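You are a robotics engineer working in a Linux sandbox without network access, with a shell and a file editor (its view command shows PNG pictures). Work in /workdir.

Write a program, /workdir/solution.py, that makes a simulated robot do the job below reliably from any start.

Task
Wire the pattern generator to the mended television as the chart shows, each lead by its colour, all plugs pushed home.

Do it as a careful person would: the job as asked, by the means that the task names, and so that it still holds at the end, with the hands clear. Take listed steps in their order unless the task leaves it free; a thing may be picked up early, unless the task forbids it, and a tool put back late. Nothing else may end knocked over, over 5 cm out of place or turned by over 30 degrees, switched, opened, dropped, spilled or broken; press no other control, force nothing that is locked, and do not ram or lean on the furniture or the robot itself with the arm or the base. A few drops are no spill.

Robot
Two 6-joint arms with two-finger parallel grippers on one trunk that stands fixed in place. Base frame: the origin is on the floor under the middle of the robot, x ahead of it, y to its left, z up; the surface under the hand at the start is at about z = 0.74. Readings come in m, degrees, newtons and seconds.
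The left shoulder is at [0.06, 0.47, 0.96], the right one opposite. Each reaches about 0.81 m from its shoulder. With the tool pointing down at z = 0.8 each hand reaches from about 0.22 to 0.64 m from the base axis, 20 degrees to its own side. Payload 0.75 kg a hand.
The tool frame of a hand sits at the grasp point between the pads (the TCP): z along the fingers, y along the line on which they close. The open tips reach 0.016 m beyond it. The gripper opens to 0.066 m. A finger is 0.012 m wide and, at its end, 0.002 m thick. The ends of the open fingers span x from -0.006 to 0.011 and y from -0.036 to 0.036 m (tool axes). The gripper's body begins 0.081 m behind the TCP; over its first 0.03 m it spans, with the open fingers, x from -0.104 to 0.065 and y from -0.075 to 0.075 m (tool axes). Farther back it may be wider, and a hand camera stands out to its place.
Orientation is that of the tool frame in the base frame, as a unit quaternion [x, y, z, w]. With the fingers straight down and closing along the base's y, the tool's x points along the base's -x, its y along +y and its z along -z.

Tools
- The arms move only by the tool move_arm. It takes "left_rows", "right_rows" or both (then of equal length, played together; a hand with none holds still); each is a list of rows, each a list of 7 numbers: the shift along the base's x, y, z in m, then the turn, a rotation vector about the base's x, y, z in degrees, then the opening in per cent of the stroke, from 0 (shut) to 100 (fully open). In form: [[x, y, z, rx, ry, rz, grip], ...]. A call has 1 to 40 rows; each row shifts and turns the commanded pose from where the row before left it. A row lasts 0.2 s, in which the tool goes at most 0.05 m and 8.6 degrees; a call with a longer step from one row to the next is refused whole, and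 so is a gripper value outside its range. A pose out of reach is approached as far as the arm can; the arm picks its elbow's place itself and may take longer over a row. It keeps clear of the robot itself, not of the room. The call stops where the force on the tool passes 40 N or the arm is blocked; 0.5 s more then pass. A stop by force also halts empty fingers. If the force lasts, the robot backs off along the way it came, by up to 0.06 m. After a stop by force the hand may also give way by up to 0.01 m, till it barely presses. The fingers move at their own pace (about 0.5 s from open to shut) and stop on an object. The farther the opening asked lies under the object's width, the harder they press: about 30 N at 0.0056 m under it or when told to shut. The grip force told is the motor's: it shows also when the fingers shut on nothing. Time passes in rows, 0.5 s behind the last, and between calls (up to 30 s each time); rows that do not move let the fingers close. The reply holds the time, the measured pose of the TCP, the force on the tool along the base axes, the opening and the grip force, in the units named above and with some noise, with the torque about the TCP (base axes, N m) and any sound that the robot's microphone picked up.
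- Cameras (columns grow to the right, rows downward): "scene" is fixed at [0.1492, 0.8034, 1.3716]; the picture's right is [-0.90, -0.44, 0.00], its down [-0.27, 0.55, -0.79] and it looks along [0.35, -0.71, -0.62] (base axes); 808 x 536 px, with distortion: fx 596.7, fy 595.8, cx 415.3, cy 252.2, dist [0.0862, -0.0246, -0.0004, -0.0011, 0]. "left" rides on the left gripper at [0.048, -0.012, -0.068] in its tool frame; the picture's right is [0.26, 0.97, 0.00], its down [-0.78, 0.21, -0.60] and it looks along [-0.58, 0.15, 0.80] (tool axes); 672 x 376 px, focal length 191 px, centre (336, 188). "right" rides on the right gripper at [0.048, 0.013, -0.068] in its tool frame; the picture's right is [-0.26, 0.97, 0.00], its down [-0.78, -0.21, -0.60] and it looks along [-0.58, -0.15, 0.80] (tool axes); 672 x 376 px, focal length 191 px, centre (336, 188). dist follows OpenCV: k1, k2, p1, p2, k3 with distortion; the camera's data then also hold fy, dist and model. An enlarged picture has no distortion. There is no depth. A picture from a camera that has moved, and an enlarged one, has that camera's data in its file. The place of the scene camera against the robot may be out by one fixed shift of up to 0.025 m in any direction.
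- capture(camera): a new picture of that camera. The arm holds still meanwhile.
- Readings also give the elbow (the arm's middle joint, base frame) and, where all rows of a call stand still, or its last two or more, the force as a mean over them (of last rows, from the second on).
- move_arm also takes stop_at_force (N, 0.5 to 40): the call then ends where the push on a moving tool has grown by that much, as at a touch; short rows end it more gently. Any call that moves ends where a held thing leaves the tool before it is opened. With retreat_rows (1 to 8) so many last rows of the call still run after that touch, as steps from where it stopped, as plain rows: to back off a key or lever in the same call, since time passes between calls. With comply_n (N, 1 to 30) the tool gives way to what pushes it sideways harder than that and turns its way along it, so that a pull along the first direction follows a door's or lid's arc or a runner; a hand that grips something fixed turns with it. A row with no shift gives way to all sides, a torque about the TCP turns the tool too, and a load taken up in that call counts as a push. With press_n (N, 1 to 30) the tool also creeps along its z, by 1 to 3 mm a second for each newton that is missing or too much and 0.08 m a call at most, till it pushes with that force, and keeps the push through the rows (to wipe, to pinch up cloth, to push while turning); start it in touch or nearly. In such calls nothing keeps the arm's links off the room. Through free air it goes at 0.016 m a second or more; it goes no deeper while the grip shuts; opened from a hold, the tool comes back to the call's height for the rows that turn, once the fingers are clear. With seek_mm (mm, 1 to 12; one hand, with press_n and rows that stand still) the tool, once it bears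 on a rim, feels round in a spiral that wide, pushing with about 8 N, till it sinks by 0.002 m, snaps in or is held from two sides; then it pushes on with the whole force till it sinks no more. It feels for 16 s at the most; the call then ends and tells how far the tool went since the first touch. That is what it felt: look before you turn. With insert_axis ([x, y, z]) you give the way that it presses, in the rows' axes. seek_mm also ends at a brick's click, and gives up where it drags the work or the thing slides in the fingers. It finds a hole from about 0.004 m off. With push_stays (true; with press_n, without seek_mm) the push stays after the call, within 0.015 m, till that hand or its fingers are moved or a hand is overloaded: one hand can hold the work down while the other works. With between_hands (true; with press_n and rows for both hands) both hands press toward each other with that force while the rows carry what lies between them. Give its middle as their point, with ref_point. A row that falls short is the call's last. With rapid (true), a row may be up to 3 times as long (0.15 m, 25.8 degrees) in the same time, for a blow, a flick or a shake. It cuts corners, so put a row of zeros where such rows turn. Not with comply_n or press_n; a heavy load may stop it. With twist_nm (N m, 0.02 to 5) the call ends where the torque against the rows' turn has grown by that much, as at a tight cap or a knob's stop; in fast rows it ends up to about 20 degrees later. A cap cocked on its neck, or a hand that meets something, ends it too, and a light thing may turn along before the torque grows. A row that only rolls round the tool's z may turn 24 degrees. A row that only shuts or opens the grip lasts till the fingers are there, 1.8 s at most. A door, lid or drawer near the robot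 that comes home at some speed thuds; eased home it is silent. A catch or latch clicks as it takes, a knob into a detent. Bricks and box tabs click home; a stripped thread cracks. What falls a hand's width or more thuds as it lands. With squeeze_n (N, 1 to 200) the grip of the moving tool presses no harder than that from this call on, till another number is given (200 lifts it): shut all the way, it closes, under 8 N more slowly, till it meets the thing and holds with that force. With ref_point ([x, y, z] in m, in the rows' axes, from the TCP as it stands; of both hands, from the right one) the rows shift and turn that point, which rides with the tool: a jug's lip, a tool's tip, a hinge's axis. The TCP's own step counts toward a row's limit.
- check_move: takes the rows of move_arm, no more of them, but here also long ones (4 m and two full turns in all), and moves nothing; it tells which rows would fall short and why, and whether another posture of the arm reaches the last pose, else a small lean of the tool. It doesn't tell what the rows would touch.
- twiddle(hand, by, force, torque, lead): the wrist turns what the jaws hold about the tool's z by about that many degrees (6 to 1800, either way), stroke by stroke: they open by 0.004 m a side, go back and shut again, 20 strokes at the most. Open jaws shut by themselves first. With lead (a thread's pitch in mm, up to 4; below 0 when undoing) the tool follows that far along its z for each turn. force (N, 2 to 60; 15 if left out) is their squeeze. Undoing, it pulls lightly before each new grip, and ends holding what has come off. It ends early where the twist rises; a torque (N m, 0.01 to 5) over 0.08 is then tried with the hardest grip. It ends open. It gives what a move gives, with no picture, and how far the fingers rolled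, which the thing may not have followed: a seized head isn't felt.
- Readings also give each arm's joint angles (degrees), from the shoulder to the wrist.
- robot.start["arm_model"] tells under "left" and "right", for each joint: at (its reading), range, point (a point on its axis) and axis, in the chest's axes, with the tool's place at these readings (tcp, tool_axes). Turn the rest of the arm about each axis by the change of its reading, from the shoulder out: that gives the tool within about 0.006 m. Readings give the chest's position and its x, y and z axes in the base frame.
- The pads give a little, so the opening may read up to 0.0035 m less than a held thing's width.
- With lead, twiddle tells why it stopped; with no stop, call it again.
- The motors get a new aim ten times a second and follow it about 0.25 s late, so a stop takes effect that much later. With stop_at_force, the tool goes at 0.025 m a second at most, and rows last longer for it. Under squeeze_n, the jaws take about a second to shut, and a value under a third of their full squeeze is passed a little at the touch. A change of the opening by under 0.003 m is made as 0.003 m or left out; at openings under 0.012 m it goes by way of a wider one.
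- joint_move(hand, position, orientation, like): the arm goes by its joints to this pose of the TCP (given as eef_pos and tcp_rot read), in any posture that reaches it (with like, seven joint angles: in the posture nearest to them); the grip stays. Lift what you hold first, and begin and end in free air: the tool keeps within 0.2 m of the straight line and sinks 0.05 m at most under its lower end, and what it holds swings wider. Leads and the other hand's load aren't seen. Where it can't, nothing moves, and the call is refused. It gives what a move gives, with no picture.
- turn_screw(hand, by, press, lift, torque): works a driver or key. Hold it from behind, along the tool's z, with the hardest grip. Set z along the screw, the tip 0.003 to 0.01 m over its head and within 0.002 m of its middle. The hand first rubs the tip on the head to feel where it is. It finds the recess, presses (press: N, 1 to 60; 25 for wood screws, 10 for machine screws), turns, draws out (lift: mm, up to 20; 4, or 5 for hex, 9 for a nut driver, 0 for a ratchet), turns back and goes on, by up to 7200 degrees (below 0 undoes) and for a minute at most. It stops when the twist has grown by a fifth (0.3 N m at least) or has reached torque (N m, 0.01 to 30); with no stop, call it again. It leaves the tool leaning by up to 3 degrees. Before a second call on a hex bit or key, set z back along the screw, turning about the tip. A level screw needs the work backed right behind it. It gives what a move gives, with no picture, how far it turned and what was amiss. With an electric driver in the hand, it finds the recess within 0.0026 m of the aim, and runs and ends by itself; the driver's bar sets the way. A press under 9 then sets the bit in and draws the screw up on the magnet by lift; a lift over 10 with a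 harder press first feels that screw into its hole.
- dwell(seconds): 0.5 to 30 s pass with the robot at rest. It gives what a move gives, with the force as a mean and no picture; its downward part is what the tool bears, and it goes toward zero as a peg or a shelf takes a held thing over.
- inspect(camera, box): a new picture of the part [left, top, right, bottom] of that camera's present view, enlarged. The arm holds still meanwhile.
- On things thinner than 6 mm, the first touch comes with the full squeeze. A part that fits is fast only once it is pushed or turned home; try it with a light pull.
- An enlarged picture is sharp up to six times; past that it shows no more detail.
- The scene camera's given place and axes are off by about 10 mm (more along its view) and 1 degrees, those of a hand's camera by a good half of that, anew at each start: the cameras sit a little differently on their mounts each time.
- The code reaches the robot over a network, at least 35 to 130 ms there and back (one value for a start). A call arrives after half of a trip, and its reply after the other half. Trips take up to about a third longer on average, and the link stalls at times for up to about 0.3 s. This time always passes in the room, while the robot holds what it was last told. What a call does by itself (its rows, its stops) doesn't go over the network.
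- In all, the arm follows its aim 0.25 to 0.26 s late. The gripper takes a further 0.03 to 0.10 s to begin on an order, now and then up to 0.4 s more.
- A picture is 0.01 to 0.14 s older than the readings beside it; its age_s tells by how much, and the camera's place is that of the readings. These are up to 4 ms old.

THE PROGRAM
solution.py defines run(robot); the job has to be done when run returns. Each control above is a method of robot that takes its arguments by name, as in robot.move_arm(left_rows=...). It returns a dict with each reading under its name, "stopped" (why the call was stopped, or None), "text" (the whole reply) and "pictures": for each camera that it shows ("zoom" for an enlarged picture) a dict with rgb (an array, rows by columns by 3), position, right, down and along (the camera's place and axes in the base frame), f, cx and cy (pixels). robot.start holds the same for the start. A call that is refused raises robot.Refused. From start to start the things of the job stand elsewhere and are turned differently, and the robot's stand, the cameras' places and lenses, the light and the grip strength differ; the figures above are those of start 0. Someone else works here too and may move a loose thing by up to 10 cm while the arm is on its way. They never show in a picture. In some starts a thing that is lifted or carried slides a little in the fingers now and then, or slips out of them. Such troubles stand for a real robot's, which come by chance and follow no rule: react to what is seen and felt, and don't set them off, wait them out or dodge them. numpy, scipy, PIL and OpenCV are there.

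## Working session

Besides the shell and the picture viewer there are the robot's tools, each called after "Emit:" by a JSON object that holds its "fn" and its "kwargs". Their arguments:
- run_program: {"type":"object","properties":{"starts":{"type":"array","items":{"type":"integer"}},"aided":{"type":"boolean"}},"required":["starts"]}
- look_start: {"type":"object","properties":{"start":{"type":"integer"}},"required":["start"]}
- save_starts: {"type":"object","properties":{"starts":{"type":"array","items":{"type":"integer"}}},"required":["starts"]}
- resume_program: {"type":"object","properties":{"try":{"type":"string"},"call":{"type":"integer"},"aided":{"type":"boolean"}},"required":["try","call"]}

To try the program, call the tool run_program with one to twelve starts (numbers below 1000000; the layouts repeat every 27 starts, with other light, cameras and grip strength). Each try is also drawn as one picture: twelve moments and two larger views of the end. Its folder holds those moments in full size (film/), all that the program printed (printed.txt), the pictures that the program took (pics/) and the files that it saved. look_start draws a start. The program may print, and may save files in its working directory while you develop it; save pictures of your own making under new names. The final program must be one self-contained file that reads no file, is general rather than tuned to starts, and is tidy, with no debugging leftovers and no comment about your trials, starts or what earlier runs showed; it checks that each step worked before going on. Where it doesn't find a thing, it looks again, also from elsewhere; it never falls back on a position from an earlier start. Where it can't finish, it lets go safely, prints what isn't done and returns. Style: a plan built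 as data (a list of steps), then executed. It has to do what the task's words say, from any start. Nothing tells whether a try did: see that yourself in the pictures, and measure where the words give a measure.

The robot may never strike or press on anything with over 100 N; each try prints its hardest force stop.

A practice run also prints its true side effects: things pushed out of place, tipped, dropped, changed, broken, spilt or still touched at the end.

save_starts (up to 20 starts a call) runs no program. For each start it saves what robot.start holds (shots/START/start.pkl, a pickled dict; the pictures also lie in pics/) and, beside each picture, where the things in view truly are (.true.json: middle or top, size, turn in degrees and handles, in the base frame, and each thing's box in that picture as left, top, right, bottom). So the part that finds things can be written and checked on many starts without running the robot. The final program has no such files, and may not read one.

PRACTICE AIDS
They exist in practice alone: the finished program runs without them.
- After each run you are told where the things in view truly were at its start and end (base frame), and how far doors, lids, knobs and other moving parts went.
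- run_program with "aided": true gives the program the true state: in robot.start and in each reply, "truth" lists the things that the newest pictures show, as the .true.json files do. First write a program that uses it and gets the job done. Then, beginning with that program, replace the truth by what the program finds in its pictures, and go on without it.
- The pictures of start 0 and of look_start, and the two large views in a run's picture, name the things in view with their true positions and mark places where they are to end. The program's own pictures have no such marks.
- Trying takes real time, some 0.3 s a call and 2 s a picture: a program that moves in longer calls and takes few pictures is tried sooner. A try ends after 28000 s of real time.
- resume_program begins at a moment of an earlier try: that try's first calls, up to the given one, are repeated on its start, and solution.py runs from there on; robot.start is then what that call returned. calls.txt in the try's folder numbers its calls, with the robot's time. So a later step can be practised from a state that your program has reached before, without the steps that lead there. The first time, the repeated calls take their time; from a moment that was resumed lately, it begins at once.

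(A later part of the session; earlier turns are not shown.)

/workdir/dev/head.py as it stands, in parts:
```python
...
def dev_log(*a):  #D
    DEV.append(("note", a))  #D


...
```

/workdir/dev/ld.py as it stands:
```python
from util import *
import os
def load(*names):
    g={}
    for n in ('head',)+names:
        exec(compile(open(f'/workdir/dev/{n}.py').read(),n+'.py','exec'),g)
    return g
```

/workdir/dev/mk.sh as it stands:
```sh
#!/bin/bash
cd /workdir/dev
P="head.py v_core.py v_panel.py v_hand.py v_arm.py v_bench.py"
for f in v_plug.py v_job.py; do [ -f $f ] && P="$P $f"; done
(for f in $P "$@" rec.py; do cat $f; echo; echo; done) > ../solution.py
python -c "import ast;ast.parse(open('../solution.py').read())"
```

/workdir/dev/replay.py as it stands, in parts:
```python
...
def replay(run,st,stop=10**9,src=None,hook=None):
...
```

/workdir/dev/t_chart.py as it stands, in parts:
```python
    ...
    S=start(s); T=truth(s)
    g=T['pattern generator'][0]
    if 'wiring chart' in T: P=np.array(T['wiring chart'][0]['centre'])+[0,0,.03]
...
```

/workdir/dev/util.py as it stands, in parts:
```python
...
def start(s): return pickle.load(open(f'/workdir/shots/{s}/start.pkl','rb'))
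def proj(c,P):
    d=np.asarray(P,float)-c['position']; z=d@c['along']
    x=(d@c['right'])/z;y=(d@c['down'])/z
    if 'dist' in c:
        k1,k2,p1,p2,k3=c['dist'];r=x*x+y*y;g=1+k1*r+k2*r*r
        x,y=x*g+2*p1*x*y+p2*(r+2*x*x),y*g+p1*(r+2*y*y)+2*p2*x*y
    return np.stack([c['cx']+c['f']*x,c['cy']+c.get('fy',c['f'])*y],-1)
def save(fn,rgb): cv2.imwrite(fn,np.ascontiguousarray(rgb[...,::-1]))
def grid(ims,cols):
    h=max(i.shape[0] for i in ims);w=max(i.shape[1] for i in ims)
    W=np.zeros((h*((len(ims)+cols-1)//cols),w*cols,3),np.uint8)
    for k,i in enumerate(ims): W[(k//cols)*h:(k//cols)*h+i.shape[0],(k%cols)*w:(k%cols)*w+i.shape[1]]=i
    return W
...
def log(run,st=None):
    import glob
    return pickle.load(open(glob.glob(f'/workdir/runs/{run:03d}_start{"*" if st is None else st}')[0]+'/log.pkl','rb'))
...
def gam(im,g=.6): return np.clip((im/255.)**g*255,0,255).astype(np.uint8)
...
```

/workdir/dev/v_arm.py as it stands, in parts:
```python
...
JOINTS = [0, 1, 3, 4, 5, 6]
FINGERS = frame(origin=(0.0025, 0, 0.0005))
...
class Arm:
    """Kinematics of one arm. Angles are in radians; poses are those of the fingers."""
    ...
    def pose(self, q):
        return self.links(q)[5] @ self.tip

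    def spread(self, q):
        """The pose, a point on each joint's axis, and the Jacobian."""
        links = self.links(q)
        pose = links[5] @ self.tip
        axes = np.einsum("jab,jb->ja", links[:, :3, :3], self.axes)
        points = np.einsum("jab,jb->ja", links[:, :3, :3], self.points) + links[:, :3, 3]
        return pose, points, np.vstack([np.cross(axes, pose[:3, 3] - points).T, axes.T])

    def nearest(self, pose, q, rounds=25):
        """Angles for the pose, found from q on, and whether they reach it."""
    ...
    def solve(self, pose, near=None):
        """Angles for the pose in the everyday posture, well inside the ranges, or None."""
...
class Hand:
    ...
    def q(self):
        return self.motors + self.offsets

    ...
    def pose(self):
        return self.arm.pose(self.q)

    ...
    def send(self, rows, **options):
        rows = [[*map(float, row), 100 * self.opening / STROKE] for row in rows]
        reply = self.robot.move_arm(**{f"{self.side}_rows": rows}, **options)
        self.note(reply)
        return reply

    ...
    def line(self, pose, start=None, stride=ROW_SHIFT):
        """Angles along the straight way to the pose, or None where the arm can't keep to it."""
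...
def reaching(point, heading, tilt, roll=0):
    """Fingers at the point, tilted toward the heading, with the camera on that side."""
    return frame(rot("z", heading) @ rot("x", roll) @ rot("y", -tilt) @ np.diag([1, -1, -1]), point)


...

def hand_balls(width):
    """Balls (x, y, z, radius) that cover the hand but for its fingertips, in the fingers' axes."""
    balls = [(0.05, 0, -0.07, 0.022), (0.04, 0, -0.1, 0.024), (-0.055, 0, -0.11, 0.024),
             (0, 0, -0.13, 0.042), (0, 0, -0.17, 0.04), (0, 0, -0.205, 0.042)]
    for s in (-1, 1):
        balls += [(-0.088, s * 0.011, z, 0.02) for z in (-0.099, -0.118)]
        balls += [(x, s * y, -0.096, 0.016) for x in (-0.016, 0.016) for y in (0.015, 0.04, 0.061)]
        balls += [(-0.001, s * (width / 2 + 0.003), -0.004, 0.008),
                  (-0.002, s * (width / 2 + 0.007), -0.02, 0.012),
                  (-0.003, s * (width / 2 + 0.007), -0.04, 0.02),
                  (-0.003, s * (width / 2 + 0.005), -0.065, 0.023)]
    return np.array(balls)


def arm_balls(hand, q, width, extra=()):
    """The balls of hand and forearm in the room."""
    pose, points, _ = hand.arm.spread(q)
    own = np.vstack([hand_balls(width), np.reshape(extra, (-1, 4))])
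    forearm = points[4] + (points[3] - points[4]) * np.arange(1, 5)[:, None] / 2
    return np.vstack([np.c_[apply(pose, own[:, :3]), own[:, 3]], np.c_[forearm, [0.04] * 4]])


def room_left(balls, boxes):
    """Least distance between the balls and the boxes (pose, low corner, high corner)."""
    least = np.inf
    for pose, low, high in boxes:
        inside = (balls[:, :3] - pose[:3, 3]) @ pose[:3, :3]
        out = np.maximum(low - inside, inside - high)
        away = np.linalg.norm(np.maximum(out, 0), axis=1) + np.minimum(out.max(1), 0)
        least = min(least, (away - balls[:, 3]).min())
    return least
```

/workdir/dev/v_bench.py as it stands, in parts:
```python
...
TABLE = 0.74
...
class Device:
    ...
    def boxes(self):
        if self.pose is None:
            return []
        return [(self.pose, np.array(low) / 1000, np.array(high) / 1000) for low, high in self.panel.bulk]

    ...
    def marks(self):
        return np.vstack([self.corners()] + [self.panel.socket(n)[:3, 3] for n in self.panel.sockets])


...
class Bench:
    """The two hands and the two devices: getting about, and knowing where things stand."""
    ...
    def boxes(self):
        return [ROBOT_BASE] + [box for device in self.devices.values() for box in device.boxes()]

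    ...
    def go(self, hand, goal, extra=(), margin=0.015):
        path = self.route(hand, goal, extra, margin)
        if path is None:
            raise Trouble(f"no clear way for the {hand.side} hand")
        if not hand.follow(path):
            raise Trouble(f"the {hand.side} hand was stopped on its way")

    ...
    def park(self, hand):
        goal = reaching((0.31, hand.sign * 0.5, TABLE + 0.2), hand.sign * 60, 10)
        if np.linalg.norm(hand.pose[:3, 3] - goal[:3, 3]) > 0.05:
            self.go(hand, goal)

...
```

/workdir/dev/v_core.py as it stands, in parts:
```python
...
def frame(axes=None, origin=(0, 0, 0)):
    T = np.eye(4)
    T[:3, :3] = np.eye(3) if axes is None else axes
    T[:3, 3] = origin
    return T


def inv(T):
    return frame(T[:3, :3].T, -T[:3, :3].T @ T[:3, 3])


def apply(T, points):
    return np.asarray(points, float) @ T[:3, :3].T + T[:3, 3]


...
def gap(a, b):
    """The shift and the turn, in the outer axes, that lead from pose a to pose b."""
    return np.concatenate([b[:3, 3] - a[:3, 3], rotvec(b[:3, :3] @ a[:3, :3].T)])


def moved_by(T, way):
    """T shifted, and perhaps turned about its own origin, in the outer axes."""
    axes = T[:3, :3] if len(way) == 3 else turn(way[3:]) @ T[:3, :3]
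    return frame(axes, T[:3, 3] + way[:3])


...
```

View /tmp/o.png

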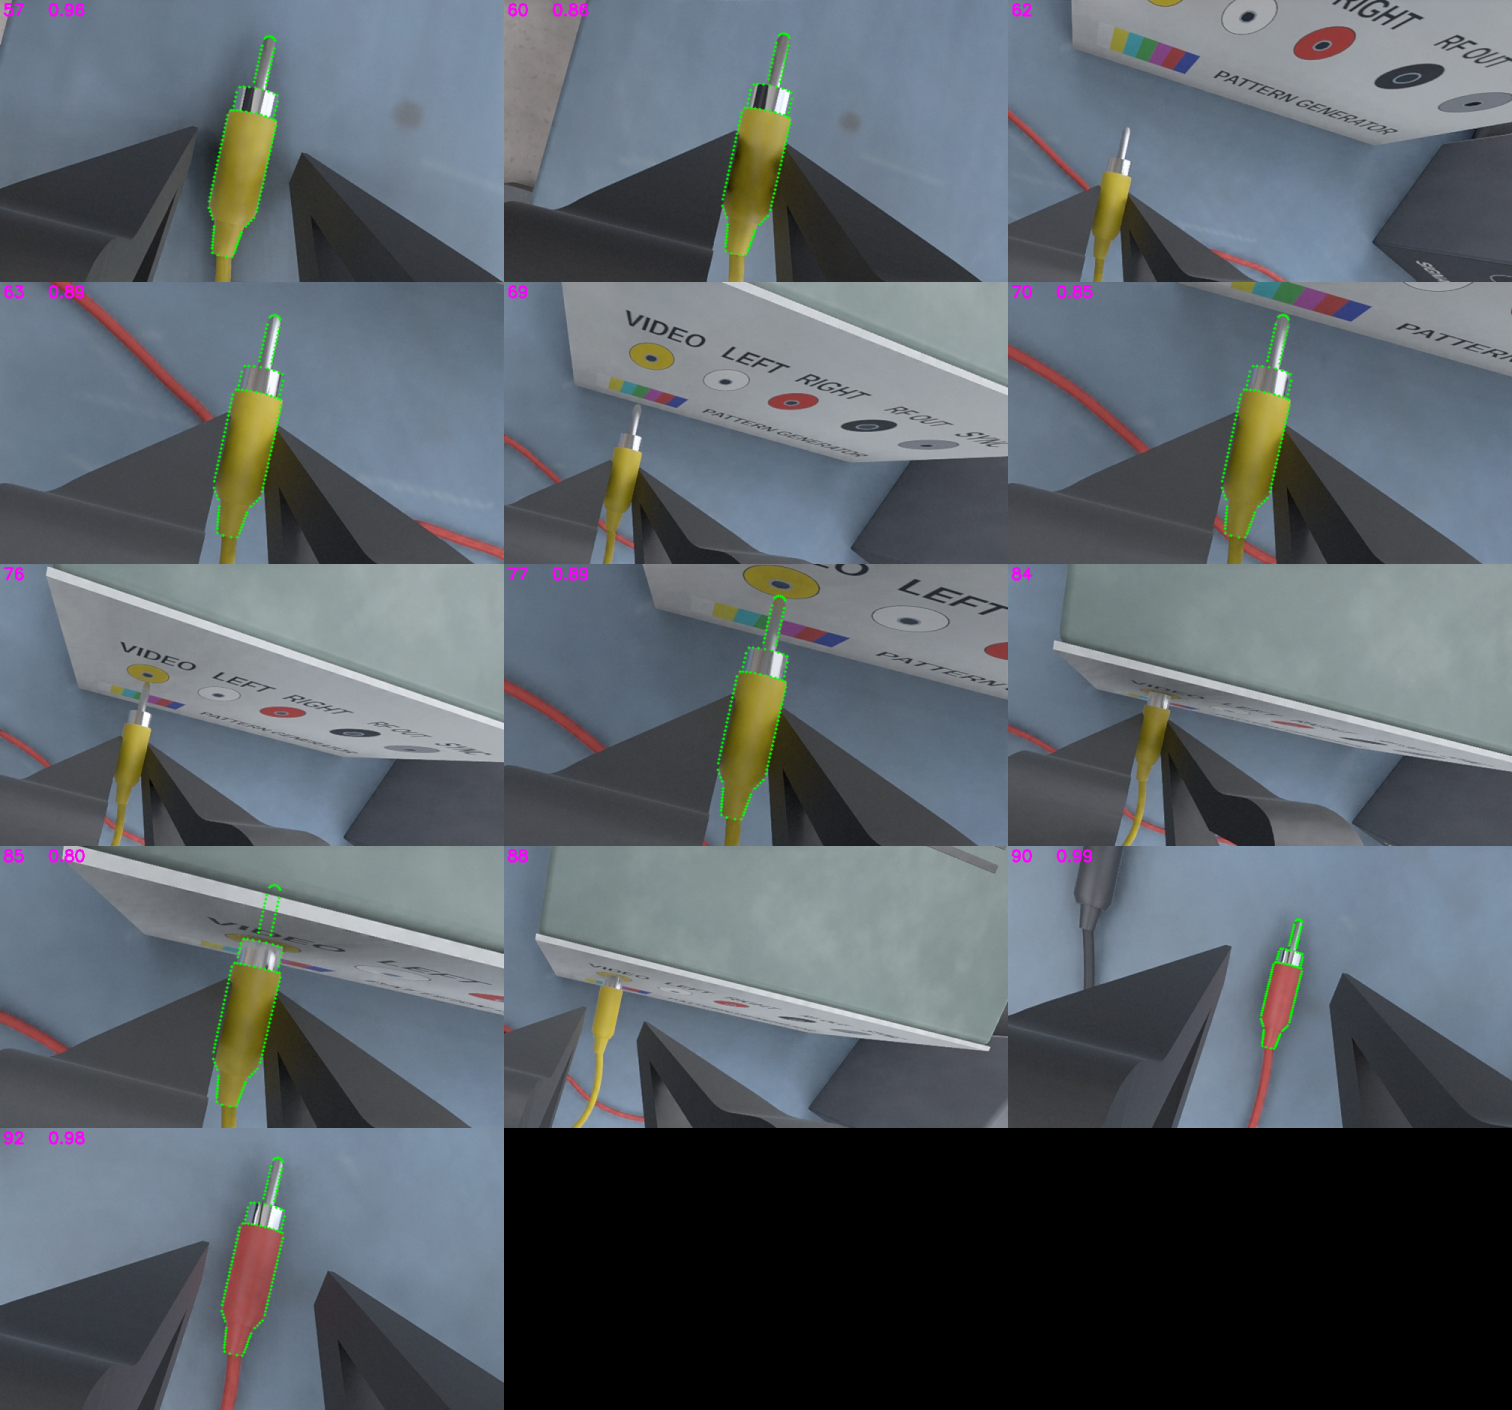

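```bash
cd /workdir/dev; python - <<'E'
from replay import *
g,b=replay(10,0,95)
h=b.hands['left']
B=g['arm_balls'](h,h.q,h.width)
G=b.devices['generator']
d=[(g['room_left'](x[None],G.boxes()),k) for k,x in enumerate(B)]
print(sorted(d)[:4],[g['hand_balls'](h.width)[k] for _,k in sorted(d)[:2]])
# creep log
rows=[]
def hook(g):
    H=g['Hand']; old=H.creep; oc=H.command
    def cmd(s,aims,**k):
        q0=s.q.copy(); l0=s.lag.copy(); r=oc(s,aims,**k); rows.append((s.side,s.robot.i,len(aims),q0,l0,aims[-1],s.q.copy())); return r
    H.command=cmd
g,b=replay(10,0,hook=hook)
np.set_printoptions(precision=2)
for side,i,n,q0,l0,aim,q1 in rows:
    if side=='right' and 143<i<167: print(i,n,'aimstep',np.degrees(aim-q0-l0),'moved',np.degrees(q1-q0),'lag',np.degrees(aim-q1))
print(np.degrees(rows[-5][3]))
E
```

```text
cands [np.float32(1.08)]
spot 1.0 [274.4 441.5 746.4] 95.4
spot 0.98 [274.4 441.6 746. ] 95.4
down [0.2 0.8 0.1] [ 0.1  0.2 -0. ]
[-6.6  2.3 19.6]
open 0.96 [-0.8  0.9 -1.1] [ 0.   0.7 -0.1]
w 0.0109
held 0.86 0.0109 [-0.7 -0.1 -1.2] [-0.   0.6 -0.1]
held 0.89 [-0.8  0.1 -1.1] [0.  0.6 0. ]
tip [-50.6   0.6  -6.1] [0.7 0.7 0.2]
miss 1.6
held 0.85 [-0.8  0.1 -0.9] [ 0.   0.5 -0. ]
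tip [-19.6   1.   -0.8] [ 0.   0.  -0.1]
miss 1.2
held 0.89 [-0.8  0.2 -0.2] [ 0.  -0.5  0.1]
tip [-3.3 -0.4  0.7] [-0.2 -1.1 -0.1]
miss 1.4
tip [-5.1  0.6 -0.5] [-0.2  0.3 -0.2]
['t: 142.9', 'left_eef_pos: [0.4644, 0.2196, 0.8042]'] []
tip [14.7 -1.1 -2.1] [ 0.   2.5 -1. ]
held 0.80 [-2.6  0.4  1.6] [ 0.  -4.6  0.7]
panel [ 0.2 -0.1  0.3] [-0.1  0.   0. ]
seen [13.9 -0.1 -0.3] [ 0.  -1.4 -0.4]
cands [np.float32(1.09)]
spot 0.99 [427.6 353.5 745.7] 89.7
spot 0.98 [427.5 353.7 745.6] 89.7
down [  3.3   2.5 -20.9] [-1.7 -1.  -4.6]
[-12.1   3.8  19.7]
[(np.float64(0.0037237982521879237), 22), (np.float64(0.007708576115409375), 21), (np.float64(0.01717919775111512), 29), (np.float64(0.024826057846181165), 25)] [array([-0.016,  0.061, -0.096,  0.016]), array([-0.016,  0.04 , -0.096,  0.016])]
cands [np.float32(1.08)]
spot 1.0 [274.4 441.5 746.4] 95.4
spot 0.98 [274.4 441.6 746. ] 95.4
down [0.2 0.8 0.1] [ 0.1  0.2 -0. ]
[-6.6  2.3 19.6]
open 0.96 [-0.8  0.9 -1.1] [ 0.   0.7 -0.1]
w 0.0109
held 0.86 0.0109 [-0.7 -0.1 -1.2] [-0.   0.6 -0.1]
held 0.89 [-0.8  0.1 -1.1] [0.  0.6 0. ]
tip [-50.6   0.6  -6.1] [0.7 0.7 0.2]
miss 1.6
held 0.85 [-0.8  0.1 -0.9] [ 0.   0.5 -0. ]
tip [-19.6   1.   -0.8] [ 0.   0.  -0.1]
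miss 1.2
held 0.89 [-0.8  0.2 -0.2] [ 0.  -0.5  0.1]
tip [-3.3 -0.4  0.7] [-0.2 -1.1 -0.1]
miss 1.4
tip [-5.1  0.6 -0.5] [-0.2  0.3 -0.2]
['t: 142.9', 'left_eef_pos: [0.4644, 0.2196, 0.8042]'] []
tip [14.7 -1.1 -2.1] [ 0.   2.5 -1. ]
held 0.80 [-2.6  0.4  1.6] [ 0.  -4.6  0.7]
panel [ 0.2 -0.1  0.3] [-0.1  0.   0. ]
seen [13.9 -0.1 -0.3] [ 0.  -1.4 -0.4]
cands [np.float32(1.09)]
spot 0.99 [427.6 353.5 745.7] 89.7
spot 0.98 [427.5 353.7 745.6] 89.7
down [  3.3   2.5 -20.9] [-1.7 -1.  -4.6]
[-12.1   3.8  19.7]
open 0.40 [-1.4  2.  -2. ] [-0.  -2.8  1.6]
w 0.0
held 0.36 0.0 [-7.3  4.  -6.4] [-0.1  0.1  4.1]
held 0.05 [-3.4  3.6 -5.5] [-0.1  0.1  3.9]
tip [-44.   -0.8   4.6] [-0.4  1.6 -0.3]
miss 1.4
held 0.13 [ 3.4  5.4 -5.4] [-0.  -1.7  5.1]
tip [-11.5   2.5  -1.1] [-0.  -1.6  1.6]
miss 1.5
held 0.20 [6.9 7.8 1.4] [  0.5 -13.4   5.9]
tip [0.5 3.9 7.5] [  0.5 -11.1   0.7]
miss 1.9
tip [-2.1  0.2  0.1] [-0.  -0.2 -0. ]
True [ 2.2 -0.   1.1] [-5.  9.  1.]
True [ 6.8 -0.2  1.1] [-4.  8.  1.]
True [11.8 -0.1  1. ] [-4.  9.  2.]
True [16.8  0.4  0.6] [-5.  9.  1.]
held 0.29 [ 9.3  8.2 -7.1] [ 0.3 -9.9  5.5]
cands [np.float64(1.09)]
spot 0.97 [ 383.  -386.2  745.7] -83.1
spot 0.97 [ 382.7 -386.6  745.4] -83.1
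down [1.4 1.4 0.1] [-0.2  0.4  0.5]
[-6.4 -2.6 15.3]
open 0.97 [-2.3  2.7 -1.3] [-0.   0.9  0.5]
w 0.0109
held 0.93 0.0106 [-1.9  0.  -1.8] [-0.  -0.1 -0.4]
no panel
held 0.79 [-2.2  0.3 -2.7] [0.  1.9 0.2]
tip [-51.1  -3.3  -6. ] [-0.5  3.4  0.3]
miss 3.4
held 0.82 [-2.2 -0.  -1.5] [ 0.   0.7 -0.1]
tip [-22.1  -2.3  -0.7] [-0.6 -1.  -0.4]
miss 2.3
held 0.95 [-2.2 -0.1 -1.4] [-0.   0.5 -0.2]
tip [-2.7 -3.6 -0.7] [-0.1  0.  -0.3]
miss 2.9
tip [-2.7  1.4  2.2] [ 0.5 -0.3 -0.1]
['t: 247.8', 'left_eef_pos: [0.297, 0.4967, 0.9497]'] []
tip [2.  4.  2.6] [0.8 1.3 0.6]
held 0.88 [-4.1 -1.1  3.6] [-0.  -8.2 -2. ]
panel [ 0.3  1.  -0.2] [ 0. -0.  0.]
seen [0.1 0.  8. ] [ 0.5 -7.4 -1.3]
144 14 aimstep [ 19.6    9.25 -17.85 -10.49 -20.68 -53.32] moved [ 19.15   8.58 -18.08  -8.46 -20.3  -55.05] lag [ 0.4   0.1   0.11 -1.97 -0.31  1.69]
147 4 aimstep [-2.03  2.24 -3.88 -3.79 -0.32  1.22] moved [-1.97  2.48 -4.22 -3.62 -0.46  1.4 ] lag [-0.01  0.33  0.11 -0.22  0.07 -0.22]
148 1 aimstep [ 0.08 -1.14  0.73 -0.17  0.26 -0.33] moved [-0.04 -0.01  0.17 -0.49  0.05 -0.13] lag [ 0.07 -0.56  0.33  0.27  0.14 -0.16]
149 1 aimstep [ 0.09 -0.23  0.19  0.4   0.09 -0.13] moved [-0.   -0.07  0.3   0.   -0.19 -0.02] lag [ 0.15 -0.72  0.15  0.35  0.37 -0.18]
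150 1 aimstep [ 0.08 -0.19  0.    0.2   0.25 -0.  ] moved [0.23 0.04 0.06 0.07 0.14 0.04] lag [-0.06 -0.84  0.17  0.26  0.04 -0.15]
151 1 aimstep [-0.22 -0.19 -0.49  0.24  0.14 -0.15] moved [ 0.03 -0.03  0.04  0.17  0.3   0.06] lag [-0.2  -0.83 -0.36  0.25 -0.09 -0.33]
154 2 aimstep [-2.13  2.92 -3.64  3.62 -0.14 -5.56] moved [-1.96  1.48 -3.78  3.45  0.24 -5.15] lag [-0.27  0.71 -0.13  0.37 -0.31 -0.59]
155 1 aimstep [-0.16 -0.    0.55  0.16 -0.32 -0.4 ] moved [-0.11  0.14 -0.    0.4  -0.09 -0.34] lag [-0.15  0.58  0.28 -0.03 -0.23 -0.24]
156 1 aimstep [-0.06 -1.25  0.14 -0.43 -0.21 -0.08] moved [-0.03  0.06 -0.06 -0.15 -0.15 -0.35] lag [-0.15 -0.63  0.47 -0.15 -0.17  0.09]
157 1 aimstep [-0.04 -0.26  0.2  -0.07 -0.05  0.42] moved [-0.3  -0.07  0.15  0.   -0.32 -0.21] lag [ 0.14 -0.83  0.38 -0.21  0.13  0.53]
158 1 aimstep [ 0.34 -0.16  0.05 -0.07  0.38  0.54] moved [ 0.06  0.   -0.03 -0.04  0.27  0.48] lag [ 0.23 -0.88  0.43 -0.19  0.04  0.01]
161 1 aimstep [ 0.33  0.45 -1.08  0.49  0.12 -0.25] moved [ 0.73  0.18 -1.03  0.28  0.27  0.29] lag [-0.29 -0.51  0.32  0.04 -0.08 -0.51]
162 1 aimstep [-0.56 -0.38  1.29 -0.39 -0.26 -0.47] moved [-0.37 -0.04  0.93 -0.65 -0.11 -0.16] lag [-0.09 -0.75 -0.01  0.43 -0.08 -0.35]
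163 1 aimstep [-0.03 -0.06 -0.65  0.59 -0.04 -0.3 ] moved [-0.04 -0.11  0.09  0.28 -0.3  -0.18] lag [-0.08 -0.71 -0.47  0.26  0.19 -0.25]
164 1 aimstep [ 0.    0.   -0.43  0.15  0.21 -0.06] moved [-0.    0.05 -0.6   0.46  0.14 -0.36] lag [-0.08 -0.81  0.31 -0.19  0.    0.13]
165 1 aimstep [ 0.    0.    0.48 -0.2   0.14  0.24] moved [-0.03 -0.12  0.16 -0.31 -0.14  0.47] lag [-0.05 -0.65  0.17  0.17  0.35 -0.31]
[  51.     38.31   89.17  -39.07   39.31 -100.78]
```

```bash
cd /workdir/dev; cat > an10.py <<'E'
from ld import *
import sys
g=load('v_core','v_panel','v_hand','v_arm'); globals().update(g)
def track(run,st,side):
    L=log(run,st); S=[v for k,v in L if k=='start'][0]
    arm=Arm(S['arm_model'][side],frame(np.array(S['chest axes'],float).T,S['chest position']))
    def told(r): return frame(Rotation.from_quat(r[side+'_tcp_rot']).as_matrix(),r[side+'_eef_pos'])
    C=told(S); out=[]
    for k,v in L:
        if k!='call': continue
        n,name,kw,r=v
        if side+'_eef_pos' not in r: continue
        rows=kw.get(side+'_rows')
        if rows:
            for row in rows: C=moved_by(C,np.r_[row[:3],np.radians(row[3:6])])
            if r['stopped'] or 'press_n' in kw: C=told(r)
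        j=np.radians(r[side+'_joint angles'])[JOINTS]
        q=arm.nearest(told(r)@FINGERS,j)[0]; c=arm.nearest(C@FINGERS,q)[0]
        out.append((n,name,len(rows or []),r['t'],np.degrees(j),np.degrees(q),np.degrees(c),gap(told(r),C),r))
    return out
if __name__=='__main__':
    np.set_printoptions(precision=2)
    o=track(int(sys.argv[1]),int(sys.argv[2]),sys.argv[3])
    for a,b in zip(o,o[1:]):
        if int(sys.argv[4])<=b[0]<=int(sys.argv[5]): print(b[0],b[2],b[3],'dc',b[6]-a[6],'dj',b[4]-a[4],'dq',b[5]-a[5],'lag',b[6]-b[5])
E
python an10.py 10 0 right 147 165; python an10.py 10 0 left 64 82
```

```text
147 6 212.4 dc [-2.04  2.3  -3.89 -3.95 -0.32  1.38] dj [-2.2  2.3 -4.  -3.3 -0.5  0.9] dq [-2.1   2.35 -4.1  -3.54 -0.34  1.17] lag [-0.22  0.    0.93 -3.12 -2.89  2.42]
148 3 213.6 dc [ 0.07 -1.15  0.72 -0.13  0.25 -0.38] dj [ 0.   0.   0.2 -0.6 -0.1  0.1] dq [-0.04 -0.01  0.17 -0.49  0.05 -0.13] lag [-0.11 -1.13  1.49 -2.75 -2.69  2.17]
149 3 214.8 dc [ 0.09 -0.23  0.18  0.42  0.09 -0.14] dj [0.  0.  0.2 0.  0.  0. ] dq [-0.   -0.07  0.3   0.   -0.19 -0.02] lag [-0.01 -1.28  1.38 -2.33 -2.42  2.05]
150 3 216.0 dc [ 0.08 -0.19 -0.    0.21  0.25 -0.02] dj [ 0.2  0.   0.2 -0.1  0.1  0.1] dq [0.23 0.04 0.06 0.07 0.14 0.04] lag [-0.16 -1.51  1.32 -2.19 -2.3   1.99]
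151 3 217.2 dc [-0.22 -0.18 -0.5   0.26  0.13 -0.16] dj [ 0.  -0.1 -0.1  0.4  0.3 -0.1] dq [ 0.03 -0.03  0.04  0.17  0.3   0.06] lag [-0.41 -1.65  0.78 -2.1  -2.47  1.77]
154 4 219.0 dc [-2.14  2.88 -3.58  3.99 -0.3  -5.84] dj [-2.1  1.3 -3.5  3.6  0.2 -5.5] dq [-2.15  1.26 -3.54  3.66  0.21 -5.51] lag [-0.4  -0.04  0.73 -1.78 -2.98  1.44]
155 3 220.2 dc [-0.17 -0.01  0.55  0.19 -0.33 -0.42] dj [-0.1  0.2  0.   0.4 -0.1 -0.3] dq [-0.11  0.14 -0.    0.4  -0.09 -0.34] lag [-0.46 -0.19  1.28 -1.99 -3.21  1.36]
156 3 221.3 dc [-0.08 -1.21  0.11 -0.42 -0.22 -0.09] dj [-0.1  0.   0.  -0.3 -0.2 -0.3] dq [-0.03  0.06 -0.06 -0.15 -0.15 -0.35] lag [-0.51 -1.46  1.44 -2.26 -3.28  1.63]
157 3 222.5 dc [-0.03 -0.26  0.19 -0.1  -0.04  0.46] dj [-0.2  0.   0.1  0.1 -0.2 -0.2] dq [-0.3  -0.07  0.15  0.   -0.32 -0.21] lag [-0.24 -1.65  1.49 -2.36 -3.    2.29]
158 3 223.7 dc [ 0.35 -0.16  0.05 -0.09  0.39  0.55] dj [ 0.  -0.1  0.   0.   0.1  0.4] dq [ 0.06  0.   -0.03 -0.04  0.27  0.48] lag [ 0.05 -1.81  1.57 -2.42 -2.87  2.36]
161 3 225.3 dc [ 0.33  0.46 -1.08  0.5   0.1  -0.27] dj [ 0.6  0.  -0.7  0.5  0.3  0. ] dq [ 0.56 -0.03 -0.77  0.51  0.23 -0.04] lag [-0.17 -1.33  1.26 -2.43 -3.    2.13]
162 3 226.5 dc [-0.58 -0.38  1.28 -0.36 -0.26 -0.5 ] dj [-0.4  0.   0.9 -0.6 -0.1 -0.2] dq [-0.37 -0.04  0.93 -0.65 -0.11 -0.16] lag [-0.39 -1.67  1.6  -2.15 -3.14  1.79]
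163 3 227.7 dc [-0.02 -0.05 -0.65  0.61 -0.06 -0.31] dj [ 0.  -0.1  0.   0.2 -0.2 -0.1] dq [-0.04 -0.11  0.09  0.28 -0.3  -0.18] lag [-0.36 -1.61  0.87 -1.82 -2.9   1.66]
164 3 228.9 dc [ 0.    0.01 -0.43  0.16  0.21 -0.07] dj [ 0.   0.  -0.5  0.4  0.  -0.3] dq [-0.    0.05 -0.6   0.46  0.14 -0.36] lag [-0.35 -1.66  1.03 -2.11 -2.82  1.95]
165 3 230.1 dc [ 0.   -0.01  0.48 -0.21  0.15  0.25] dj [ 0.   0.   0.  -0.3  0.1  0.5] dq [-0.03 -0.12  0.16 -0.31 -0.14  0.47] lag [-0.32 -1.55  1.35 -2.01 -2.53  1.73]
64 6 120.5 dc [-4.23  0.45 -2.03 -0.7  -1.36 -3.34] dj [-3.9  0.5 -2.3 -0.1 -1.  -4.4] dq [-3.9   0.61 -2.4  -0.2  -0.86 -4.11] lag [ 0.1   0.14  0.7  -3.05 -2.06  3.28]
65 3 121.7 dc [-0.1  -1.1   0.77 -0.49 -0.47  0.68] dj [-0.2  0.   0.1 -0.3 -0.5  0.5] dq [-0.13 -0.08  0.13 -0.21 -0.58  0.45] lag [ 0.12 -0.88  1.34 -3.33 -1.94  3.5 ]
66 3 122.9 dc [-0.   -0.12  0.19 -0.15  0.16  0.02] dj [-0.1  0.   0.2  0.  -0.2  0. ] dq [-0.17  0.06  0.1   0.03 -0.05 -0.02] lag [ 0.29 -1.05  1.44 -3.51 -1.73  3.54]
67 3 124.1 dc [ 0.41 -0.15  0.08 -0.25  0.16  0.12] dj [ 0.2  0.   0.2 -0.6  0.   0.5] dq [ 0.23 -0.04  0.26 -0.66 -0.01  0.45] lag [ 0.47 -1.16  1.26 -3.09 -1.56  3.21]
68 3 125.3 dc [ 0.   -0.08 -0.65  0.49  0.19 -0.26] dj [ 0.   0.  -0.1  0.4  0.2 -0.3] dq [-0.01 -0.01 -0.06  0.39  0.07 -0.24] lag [ 0.49 -1.23  0.68 -3.   -1.44  3.18]
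71 4 127.1 dc [-2.13  2.16 -1.89  0.63 -0.63 -2.45] dj [-1.7  0.8 -1.8  0.1 -0.1 -1.8] dq [-1.71  0.77 -1.68  0.05 -0.17 -1.8 ] lag [ 0.06  0.16  0.48 -2.42 -1.89  2.53]
72 3 128.3 dc [-0.38 -0.01 -0.23  0.78 -0.12 -1.06] dj [-0.3  0.1 -0.3  0.9 -0.3 -1.4] dq [-0.33  0.16 -0.47  1.04 -0.13 -1.57] lag [ 0.01 -0.01  0.72 -2.68 -1.88  3.04]
73 3 129.4 dc [-0.06 -1.13  0.6  -0.38  0.02  0.58] dj [-0.2  0.   0.   0.2  0.   0. ] dq [-0.22 -0.02  0.01  0.18 -0.01 -0.01] lag [ 0.17 -1.11  1.3  -3.24 -1.85  3.63]
74 3 130.6 dc [ 0.28 -0.22  0.25 -0.57  0.02  0.52] dj [ 0.   0.   0.2 -0.6 -0.1  0.8] dq [ 0.02 -0.05  0.32 -0.69 -0.25  0.94] lag [ 0.43 -1.29  1.23 -3.12 -1.58  3.2 ]
75 3 131.8 dc [ 0.13 -0.14  0.    0.25  0.33 -0.46] dj [ 0.3  0.   0.  -0.3  0.   0.1] dq [ 0.26 -0.02  0.01 -0.34  0.01  0.05] lag [ 0.3  -1.41  1.22 -2.52 -1.26  2.68]
78 3 133.4 dc [-0.48 -0.08 -0.9   2.26  0.16 -2.14] dj [-0.4 -0.1 -0.2  2.3  0.2 -2.5] dq [-0.26 -0.03 -0.25  2.26  0.32 -2.34] lag [ 0.08 -1.47  0.58 -2.52 -1.41  2.88]
79 3 134.6 dc [-0.28 -0.09 -0.16 -0.   -0.39 -0.04] dj [-0.1  0.  -0.5  0.   0.2  0.1] dq [-0.13  0.02 -0.58  0.09  0.2  -0.02] lag [-0.07 -1.58  1.   -2.62 -2.    2.87]
80 3 135.8 dc [-0.15 -0.13  0.65 -0.14 -0.46 -0.03] dj [-0.2 -0.1  0.   0.1 -0.2 -0.2] dq [-0.25 -0.15  0.09  0.03 -0.19 -0.24] lag [ 0.03 -1.56  1.55 -2.78 -2.27  3.07]
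81 3 136.9 dc [ 0.21  0.    0.36 -0.12 -0.2   0.39] dj [ 0.  -0.1  0.3  0.  -0.1  0.3] dq [ 0.02 -0.07  0.28  0.05 -0.19  0.31] lag [ 0.22 -1.49  1.63 -2.95 -2.28  3.15]
82 3 138.1 dc [-0.04 -0.01  0.04  0.49 -0.02 -0.78] dj [ 0.  -0.1  0.4  0.1 -0.5 -0.4] dq [ 0.01 -0.16  0.48  0.09 -0.45 -0.35] lag [ 0.17 -1.34  1.19 -2.56 -1.86  2.72]
```

```bash
cd /workdir/dev; python an10.py 10 0 left 1 12 | cut -c1-14,100-; python an10.py 10 0 left 83 100 | cut -c1-14,100-
cat > e8.py <<'E'
def run(robot):
    b=Bench(robot); L,R=b.hands.values()
    b.park(L); b.park(R)
    h=R; h.opening=.012
    P=reaching((.40,-.12,TABLE+.16),0,30); b.go(h,P)
    def raw(dq,rows,rest):
        a=h.arm.pose(h.cmd)@inv(FINGERS); h.cmd=h.cmd+np.radians(dq); s=gap(a,h.arm.pose(h.cmd)@inv(FINGERS))
        h.send([np.r_[s[:3],np.degrees(s[3:])]/rows]*rows+[np.zeros(6)]*rest)
    h.cmd=h.q+h.lag
    E=np.eye(6)
    for j,st in((4,.1),(2,.15),(1,.25),(0,.1),(3,.15)):
        for sg in(1,-1):
            dev_log('mark',j,sg)
            for k in range(10): raw(E[j]*st*sg,1,2)
    J=h.arm.spread(h.cmd)[2]; f=np.degrees(np.linalg.solve(J,[.001,0,0,0,0,0]))
    for rows,rest in((1,2),(4,2),(1,8),(8,2)):
        raw(-f*40,4,2); raw(f*16,6,2); dev_log('mark',rows,rest)
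        for k in range(8): raw(f*3,rows,rest)
    dev_log('mark','dwell',0)
    raw(-f*10,1,0)
    for k in range(8): robot.dwell(seconds=.5)
    b.park(R)
E
./mk.sh e8.py
```

```text
3 0 3.3 dc [-0] lag [ 0.    0.02 -0.07  0.    0.05  0.12]
5 17 7.4 dc [- [-12.14  -3.51  34.79  -8.88 -25.96 -96.91] lag [ 0.58 -0.6   1.02 -1.6  -1.75  1.51]
8 8 10.4 dc [- [-27.39 -20.69   8.75  -0.43   1.23 -58.61] lag [ 0.1  -1.01  1.67 -0.84 -2.35  1.05]
9 0 14.4 dc [-4  0.1  -0.02] lag [ 0.14 -0.98  1.59 -0.8  -2.45  1.07]
12 0 17.4 dc [01  0.  ] lag [ 0.14 -0.93  1.52 -0.8  -2.43  1.07]
83 3 142.9 dc .22  1.28 -3.44  5.02 -0.14 -8.41] lag [0. 0. 0. 0. 0. 0.]
86 2 144.3 dc .08] lag [-0.    0.    0.03 -0.02 -0.05 -0.08]
87 5 145.9 dc .24  0.63  3.05  3.91 -3.5 ] lag [-0.   -1.22  0.47  0.16  0.5  -0.15]
89 17 150.1 dc4.68 -3.69  8.79 29.54 54.53] lag [-0.45  0.2   0.28  0.48 -0.9  -0.35]
91 4 151.7 dc .79 -1.28 -1.41 -6.59  2.51] lag [-0.78  0.35  0.49  0.71 -1.52 -1.42]
93 3 153.1 dc .01  0.05  0.21 -0.78  0.6 ] lag [-1.17  1.04  0.87  0.89 -1.69 -3.37]
94 3 154.2 dc .08  0.13  0.07 -0.29 -0.03] lag [-1.62  1.72  1.2   0.81 -1.61 -5.25]
95 5 155.4 dc .19  0.2  -0.49 -1.21  3.4 ] lag [0. 0. 0. 0. 0. 0.]
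97 2 156.8 dc .05  0.72 -2.11] lag [ 0.14  0.09  0.13 -0.05 -0.72  2.11]
98 6 158.6 dc .45 -0.25  1.23  6.08 -3.93] lag [ 0.09 -0.86 -0.26  0.03 -0.73  2.68]
100 14 162.2 d] dq [ 16.35   3.61  -6.01 -10.43 -23.42 -47.89] lag [ 0.46  0.71 -0.51 -1.12 -0.88  3.38]
```

Emit:
{"fn": "run_program", "kwargs": {"starts": [0]}}

```text
start 0: the program ran to its end; ended at 230 s after 157 calls; force stops 0; side effects: none; picture: runs/011_start0/film.png
truly, at the start (base frame, m): yellow lead middle [0.325, 0.134, 0.743]; yellow plug middle [0.267, 0.413, 0.746], turned 5.0 degrees; yellow plug middle [0.372, -0.147, 0.746], turned 5.0 degrees; white lead middle [0.32, -0.074, 0.743]; white plug middle [0.279, 0.21, 0.746], turned -172.0 degrees; white plug middle [0.368, -0.359, 0.746], turned 7.0 degrees; red lead middle [0.414, 0.034, 0.742]; red plug middle [0.418, 0.325, 0.746], turned -179.0 degrees; red plug middle [0.413, -0.257, 0.746], turned -179.0 degrees; black lead middle [0.32, 0.067, 0.742]; black plug middle [0.336, 0.354, 0.747], turned -2.0 degrees; black plug middle [0.309, -0.219, 0.747], turned 0.0 degrees; pattern generator middle [0.581, 0.176, 0.788], turned -70.0 degrees; mended television middle [0.627, -0.111, 0.862], turned -91.0 degrees; wiring chart middle [0.747, 0.238, 0.88], turned -92.0 degrees
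truly, at the end (base frame, m): yellow lead middle [0.325, 0.134, 0.743]; yellow plug middle [0.267, 0.413, 0.746], turned 5.0 degrees; yellow plug middle [0.372, -0.147, 0.746], turned 5.0 degrees; white lead middle [0.32, -0.074, 0.743]; white plug middle [0.279, 0.21, 0.746], turned -172.0 degrees; red lead middle [0.414, 0.034, 0.742]; red plug middle [0.418, 0.325, 0.746], turned -179.0 degrees; red plug middle [0.413, -0.257, 0.746], turned -179.0 degrees; black lead middle [0.32, 0.067, 0.742]; black plug middle [0.336, 0.354, 0.747], turned -2.0 degrees; blue fuse pack middle [0.322, -0.64, 0.751], turned -84.0 degrees; green battery pack middle [0.452, -0.64, 0.749], turned -95.0 degrees; brown flat box lid flap middle [0.402, -0.734, 0.741], turned to 0.0 degrees (shut 90.0, open 0.0); brown flat box left lid wing middle [0.286, -0.832, 0.741], turned to 0.0 degrees (shut 90.0, open 0.0); brown flat box lid middle [0.402, -0.835, 0.741], turned to 0.0 degrees (shut 90.0, open 0.0); brown flat box right lid wing middle [0.518, -0.832, 0.741], turned to 0.0 degrees (shut 90.0, open 0.0)
truly, parts that move: brown flat box lid flap turns from 90 (shut) to 0 (open) degrees: 0 at the start, 0 to 0 on the way, 0 at the end; brown flat box left lid wing turns from 90 (shut) to 0 (open) degrees: 0 at the start, 0 to 0 on the way, 0 at the end; brown flat box lid turns from 90 (shut) to 0 (open) degrees: 0 at the start, 0 to 0 on the way, 0 at the end; brown flat box right lid wing turns from 90 (shut) to 0 (open) degrees: 0 at the start, 0 to 0 on the way, 0 at the end
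cpu 0
```

```bash
cd /workdir/dev; python - <<'E'
from an10 import *
np.set_printoptions(precision=1,linewidth=220)
o=track(11,0,'right'); D={x[0]:x for x in o}
L=log(11,0); marks=[];n=0
for k,v in L:
    if k=='call': n=v[0]
    elif k=='note' and v[0]=='mark': marks.append((n,v[1:]))
for i,(n,m) in enumerate(marks):
    cnt=10 if i<10 else 8
    j=np.array([D[n+k][4]-D[n][4] for k in range(1,cnt+1)])
    p=np.array([np.array(D[n+k][8]['right_eef_pos'])-D[n][8]['right_eef_pos'] for k in range(1,cnt+1)])*1e3
    if i<10: print(m,'own',j[:,m[0]],'others max',np.abs(np.delete(j,m[0],1)).max(0))
    else: print(m,'\n x',p[:,0],'\n y',p[:,1],'\n z',p[:,2])
print(D[marks[0][0]][4])
E
```

```text
(4, 1) own [ 0.   0.  -0.1 -0.1  0.4  0.4  0.4  0.4  0.9  0.9] others max [0.  0.2 0.6 0.2 0.3]
(4, -1) own [-0.1 -0.1 -0.1 -0.1 -0.1 -0.1 -0.1 -0.7 -0.7 -0.7] others max [0.  0.1 0.1 0.2 0.3]
(2, 1) own [0.  0.1 0.3 0.4 0.5 0.7 1.1 1.2 1.2 1.5] others max [0.1 0.  0.5 0.4 0.7]
(2, -1) own [ 0.   0.  -0.2 -0.3 -0.4 -0.4 -0.9 -1.1 -1.2 -1.3] others max [0.1 0.1 0.4 0.5 0.3]
(1, 1) own [0.  0.1 0.2 0.6 0.9 1.2 1.4 1.4 1.7 2.1] others max [0.  0.1 0.3 0.5 0.4]
(1, -1) own [ 0.   0.   0.   0.   0.   0.  -0.2 -0.4 -0.7 -1. ] others max [0.1 0.1 0.2 0.4 0.3]
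(0, 1) own [0.1 0.1 0.2 0.3 0.3 0.4 0.4 0.7 0.7 0.9] others max [0.3 0.1 0.1 0.1 0.1]
(0, -1) own [ 0.   0.  -0.2 -0.2 -0.4 -0.4 -0.6 -0.6 -0.7 -0.8] others max [0.1 0.1 0.5 0.1 0.7]
(3, 1) own [0.  0.  0.  0.  0.  0.6 0.6 0.6 0.6 1.1] others max [0.1 0.1 0.1 0.2 0.6]
(3, -1) own [-0.1 -0.1 -0.1 -0.2 -0.2 -0.2 -0.7 -0.8 -1.  -1.2] others max [0.1 0.1 0.1 0.  0.4]
(1, 2) 
 x [ 2.5  5.9  8.5 11.5 14.5 17.3 20.1 22.9] 
 y [0.3 1.  0.3 0.5 0.8 0.9 1.4 1.6] 
 z [-0.2 -0.5 -0.6 -1.  -0.4 -1.  -0.9 -0.9]
(4, 2) 
 x [ 2.3  5.   7.5 10.1 13.1 15.9 18.7 21. ] 
 y [1.3 1.  1.5 0.9 0.4 1.1 1.1 1.3] 
 z [-0.3  0.2  0.  -0.7 -0.1 -0.1  0.   0. ]
(1, 8) 
 x [ 3.4  5.8  8.2 11.4 15.1 17.3 20.6 23.1] 
 y [0.1 0.4 1.  0.9 0.5 0.6 0.7 1.2] 
 z [ 0.5  0.5  0.6  0.4 -0.1  0.4  0.2  0.9]
(8, 2) 
 x [ 3.2  6.7  9.9 12.6 15.7 18.7 21.9 25.2] 
 y [-0.3  0.2 -0.4 -0.6 -0.2 -0.8 -0.1  0.4] 
 z [ 0.   0.4 -0.2 -0.4 -0.8  0.1 -0.5  0.1]
('dwell', 0) 
 x [-7.  -7.1 -7.2 -7.3 -7.3 -7.2 -7.3 -7.3] 
 y [ 0.7  0.5  0.4  0.3  0.2 -0.1 -0.1 -0.2] 
 z [-4.1 -4.3 -4.4 -4.4 -4.5 -4.4 -4.4 -4.4]
[  55.8   21.1   99.6  -34.3   47.1 -103.8]
```

```bash
cd /workdir/dev; python - <<'E' 2>&1 | tail -12
from replay import *
import io,contextlib
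for stop in (92,93,94,95):
    with contextlib.redirect_stdout(io.StringIO()): g,b=replay(10,0,stop)
    h=b.hands['left']; G=b.devices['generator']
    print(stop,g['apply'](g['inv'](h.pose)@G.pose,[(0,.11,.095),(0,.06,.095),(.05,.11,.095)])*1e3,h.force)
E
python - <<'E'
import sys; sys.path.insert(0,'/workdir/dev')
from ld import *
g=load('v_core','v_panel','v_hand','v_arm'); globals().update(g)
ims=[]
for s,side in((16,'right'),(2,'left'),(17,'left'),(4,'left'),(9,'right'),(13,'left')):
    S=start(s); c=S['pictures']['scene']
    T=frame(Rotation.from_quat(S[side+'_tcp_rot']).as_matrix(),S[side+'_eef_pos'])
    u=proj(c,apply(T,(0,0,-.08))); r=int(c['f']*.17/np.linalg.norm(T[:3,3]-c['position']))
    im=gam(cv2.resize(cv2.getRectSubPix(np.ascontiguousarray(c['rgb']),(2*r,2*r),tuple(map(float,u))),(500,500),interpolation=cv2.INTER_CUBIC),.45).copy()
    k=250/r
    for lo,hi in(((-.035,-.075,-.111),(.035,.075,-.081)),):
        P=np.array([[x,y,z] for x in(lo[0],hi[0]) for y in(lo[1],hi[1]) for z in(lo[2],hi[2])])
        p=(proj(c,apply(T,P))-u)*k+250
        for i in range(8):
            for j in range(i):
                if bin(i^j).count('1')==1: cv2.line(im,tuple(p[i].astype(int)),tuple(p[j].astype(int)),(0,255,0),1)
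    ims.append(im)
save('/tmp/o.png',grid(ims,3))
E
```

```text
92 [[-23.9737  54.8624 -76.3708]
 [-64.7338  71.7006 -99.9311]
 [ -9.7648 101.9368 -67.3095]] [-6.3  2.9  6.9]
93 [[-22.4417  53.9636 -75.9055]
 [-63.6617  70.4427 -98.913 ]
 [ -8.7026 101.1534 -66.7207]] [-6.6  0.7 16.6]
94 [[-22.5403  53.9446 -75.9402]
 [-63.8611  70.4354 -98.7577]
 [ -8.7822 101.1285 -66.7538]] [-6.9 -1.8 21.4]
95 [[-21.8444  53.0224 -76.0978]
 [-64.1194  67.8585 -98.295 ]
 [-10.3068 100.6619 -66.2304]] [-12.1   3.8  19.7]
```

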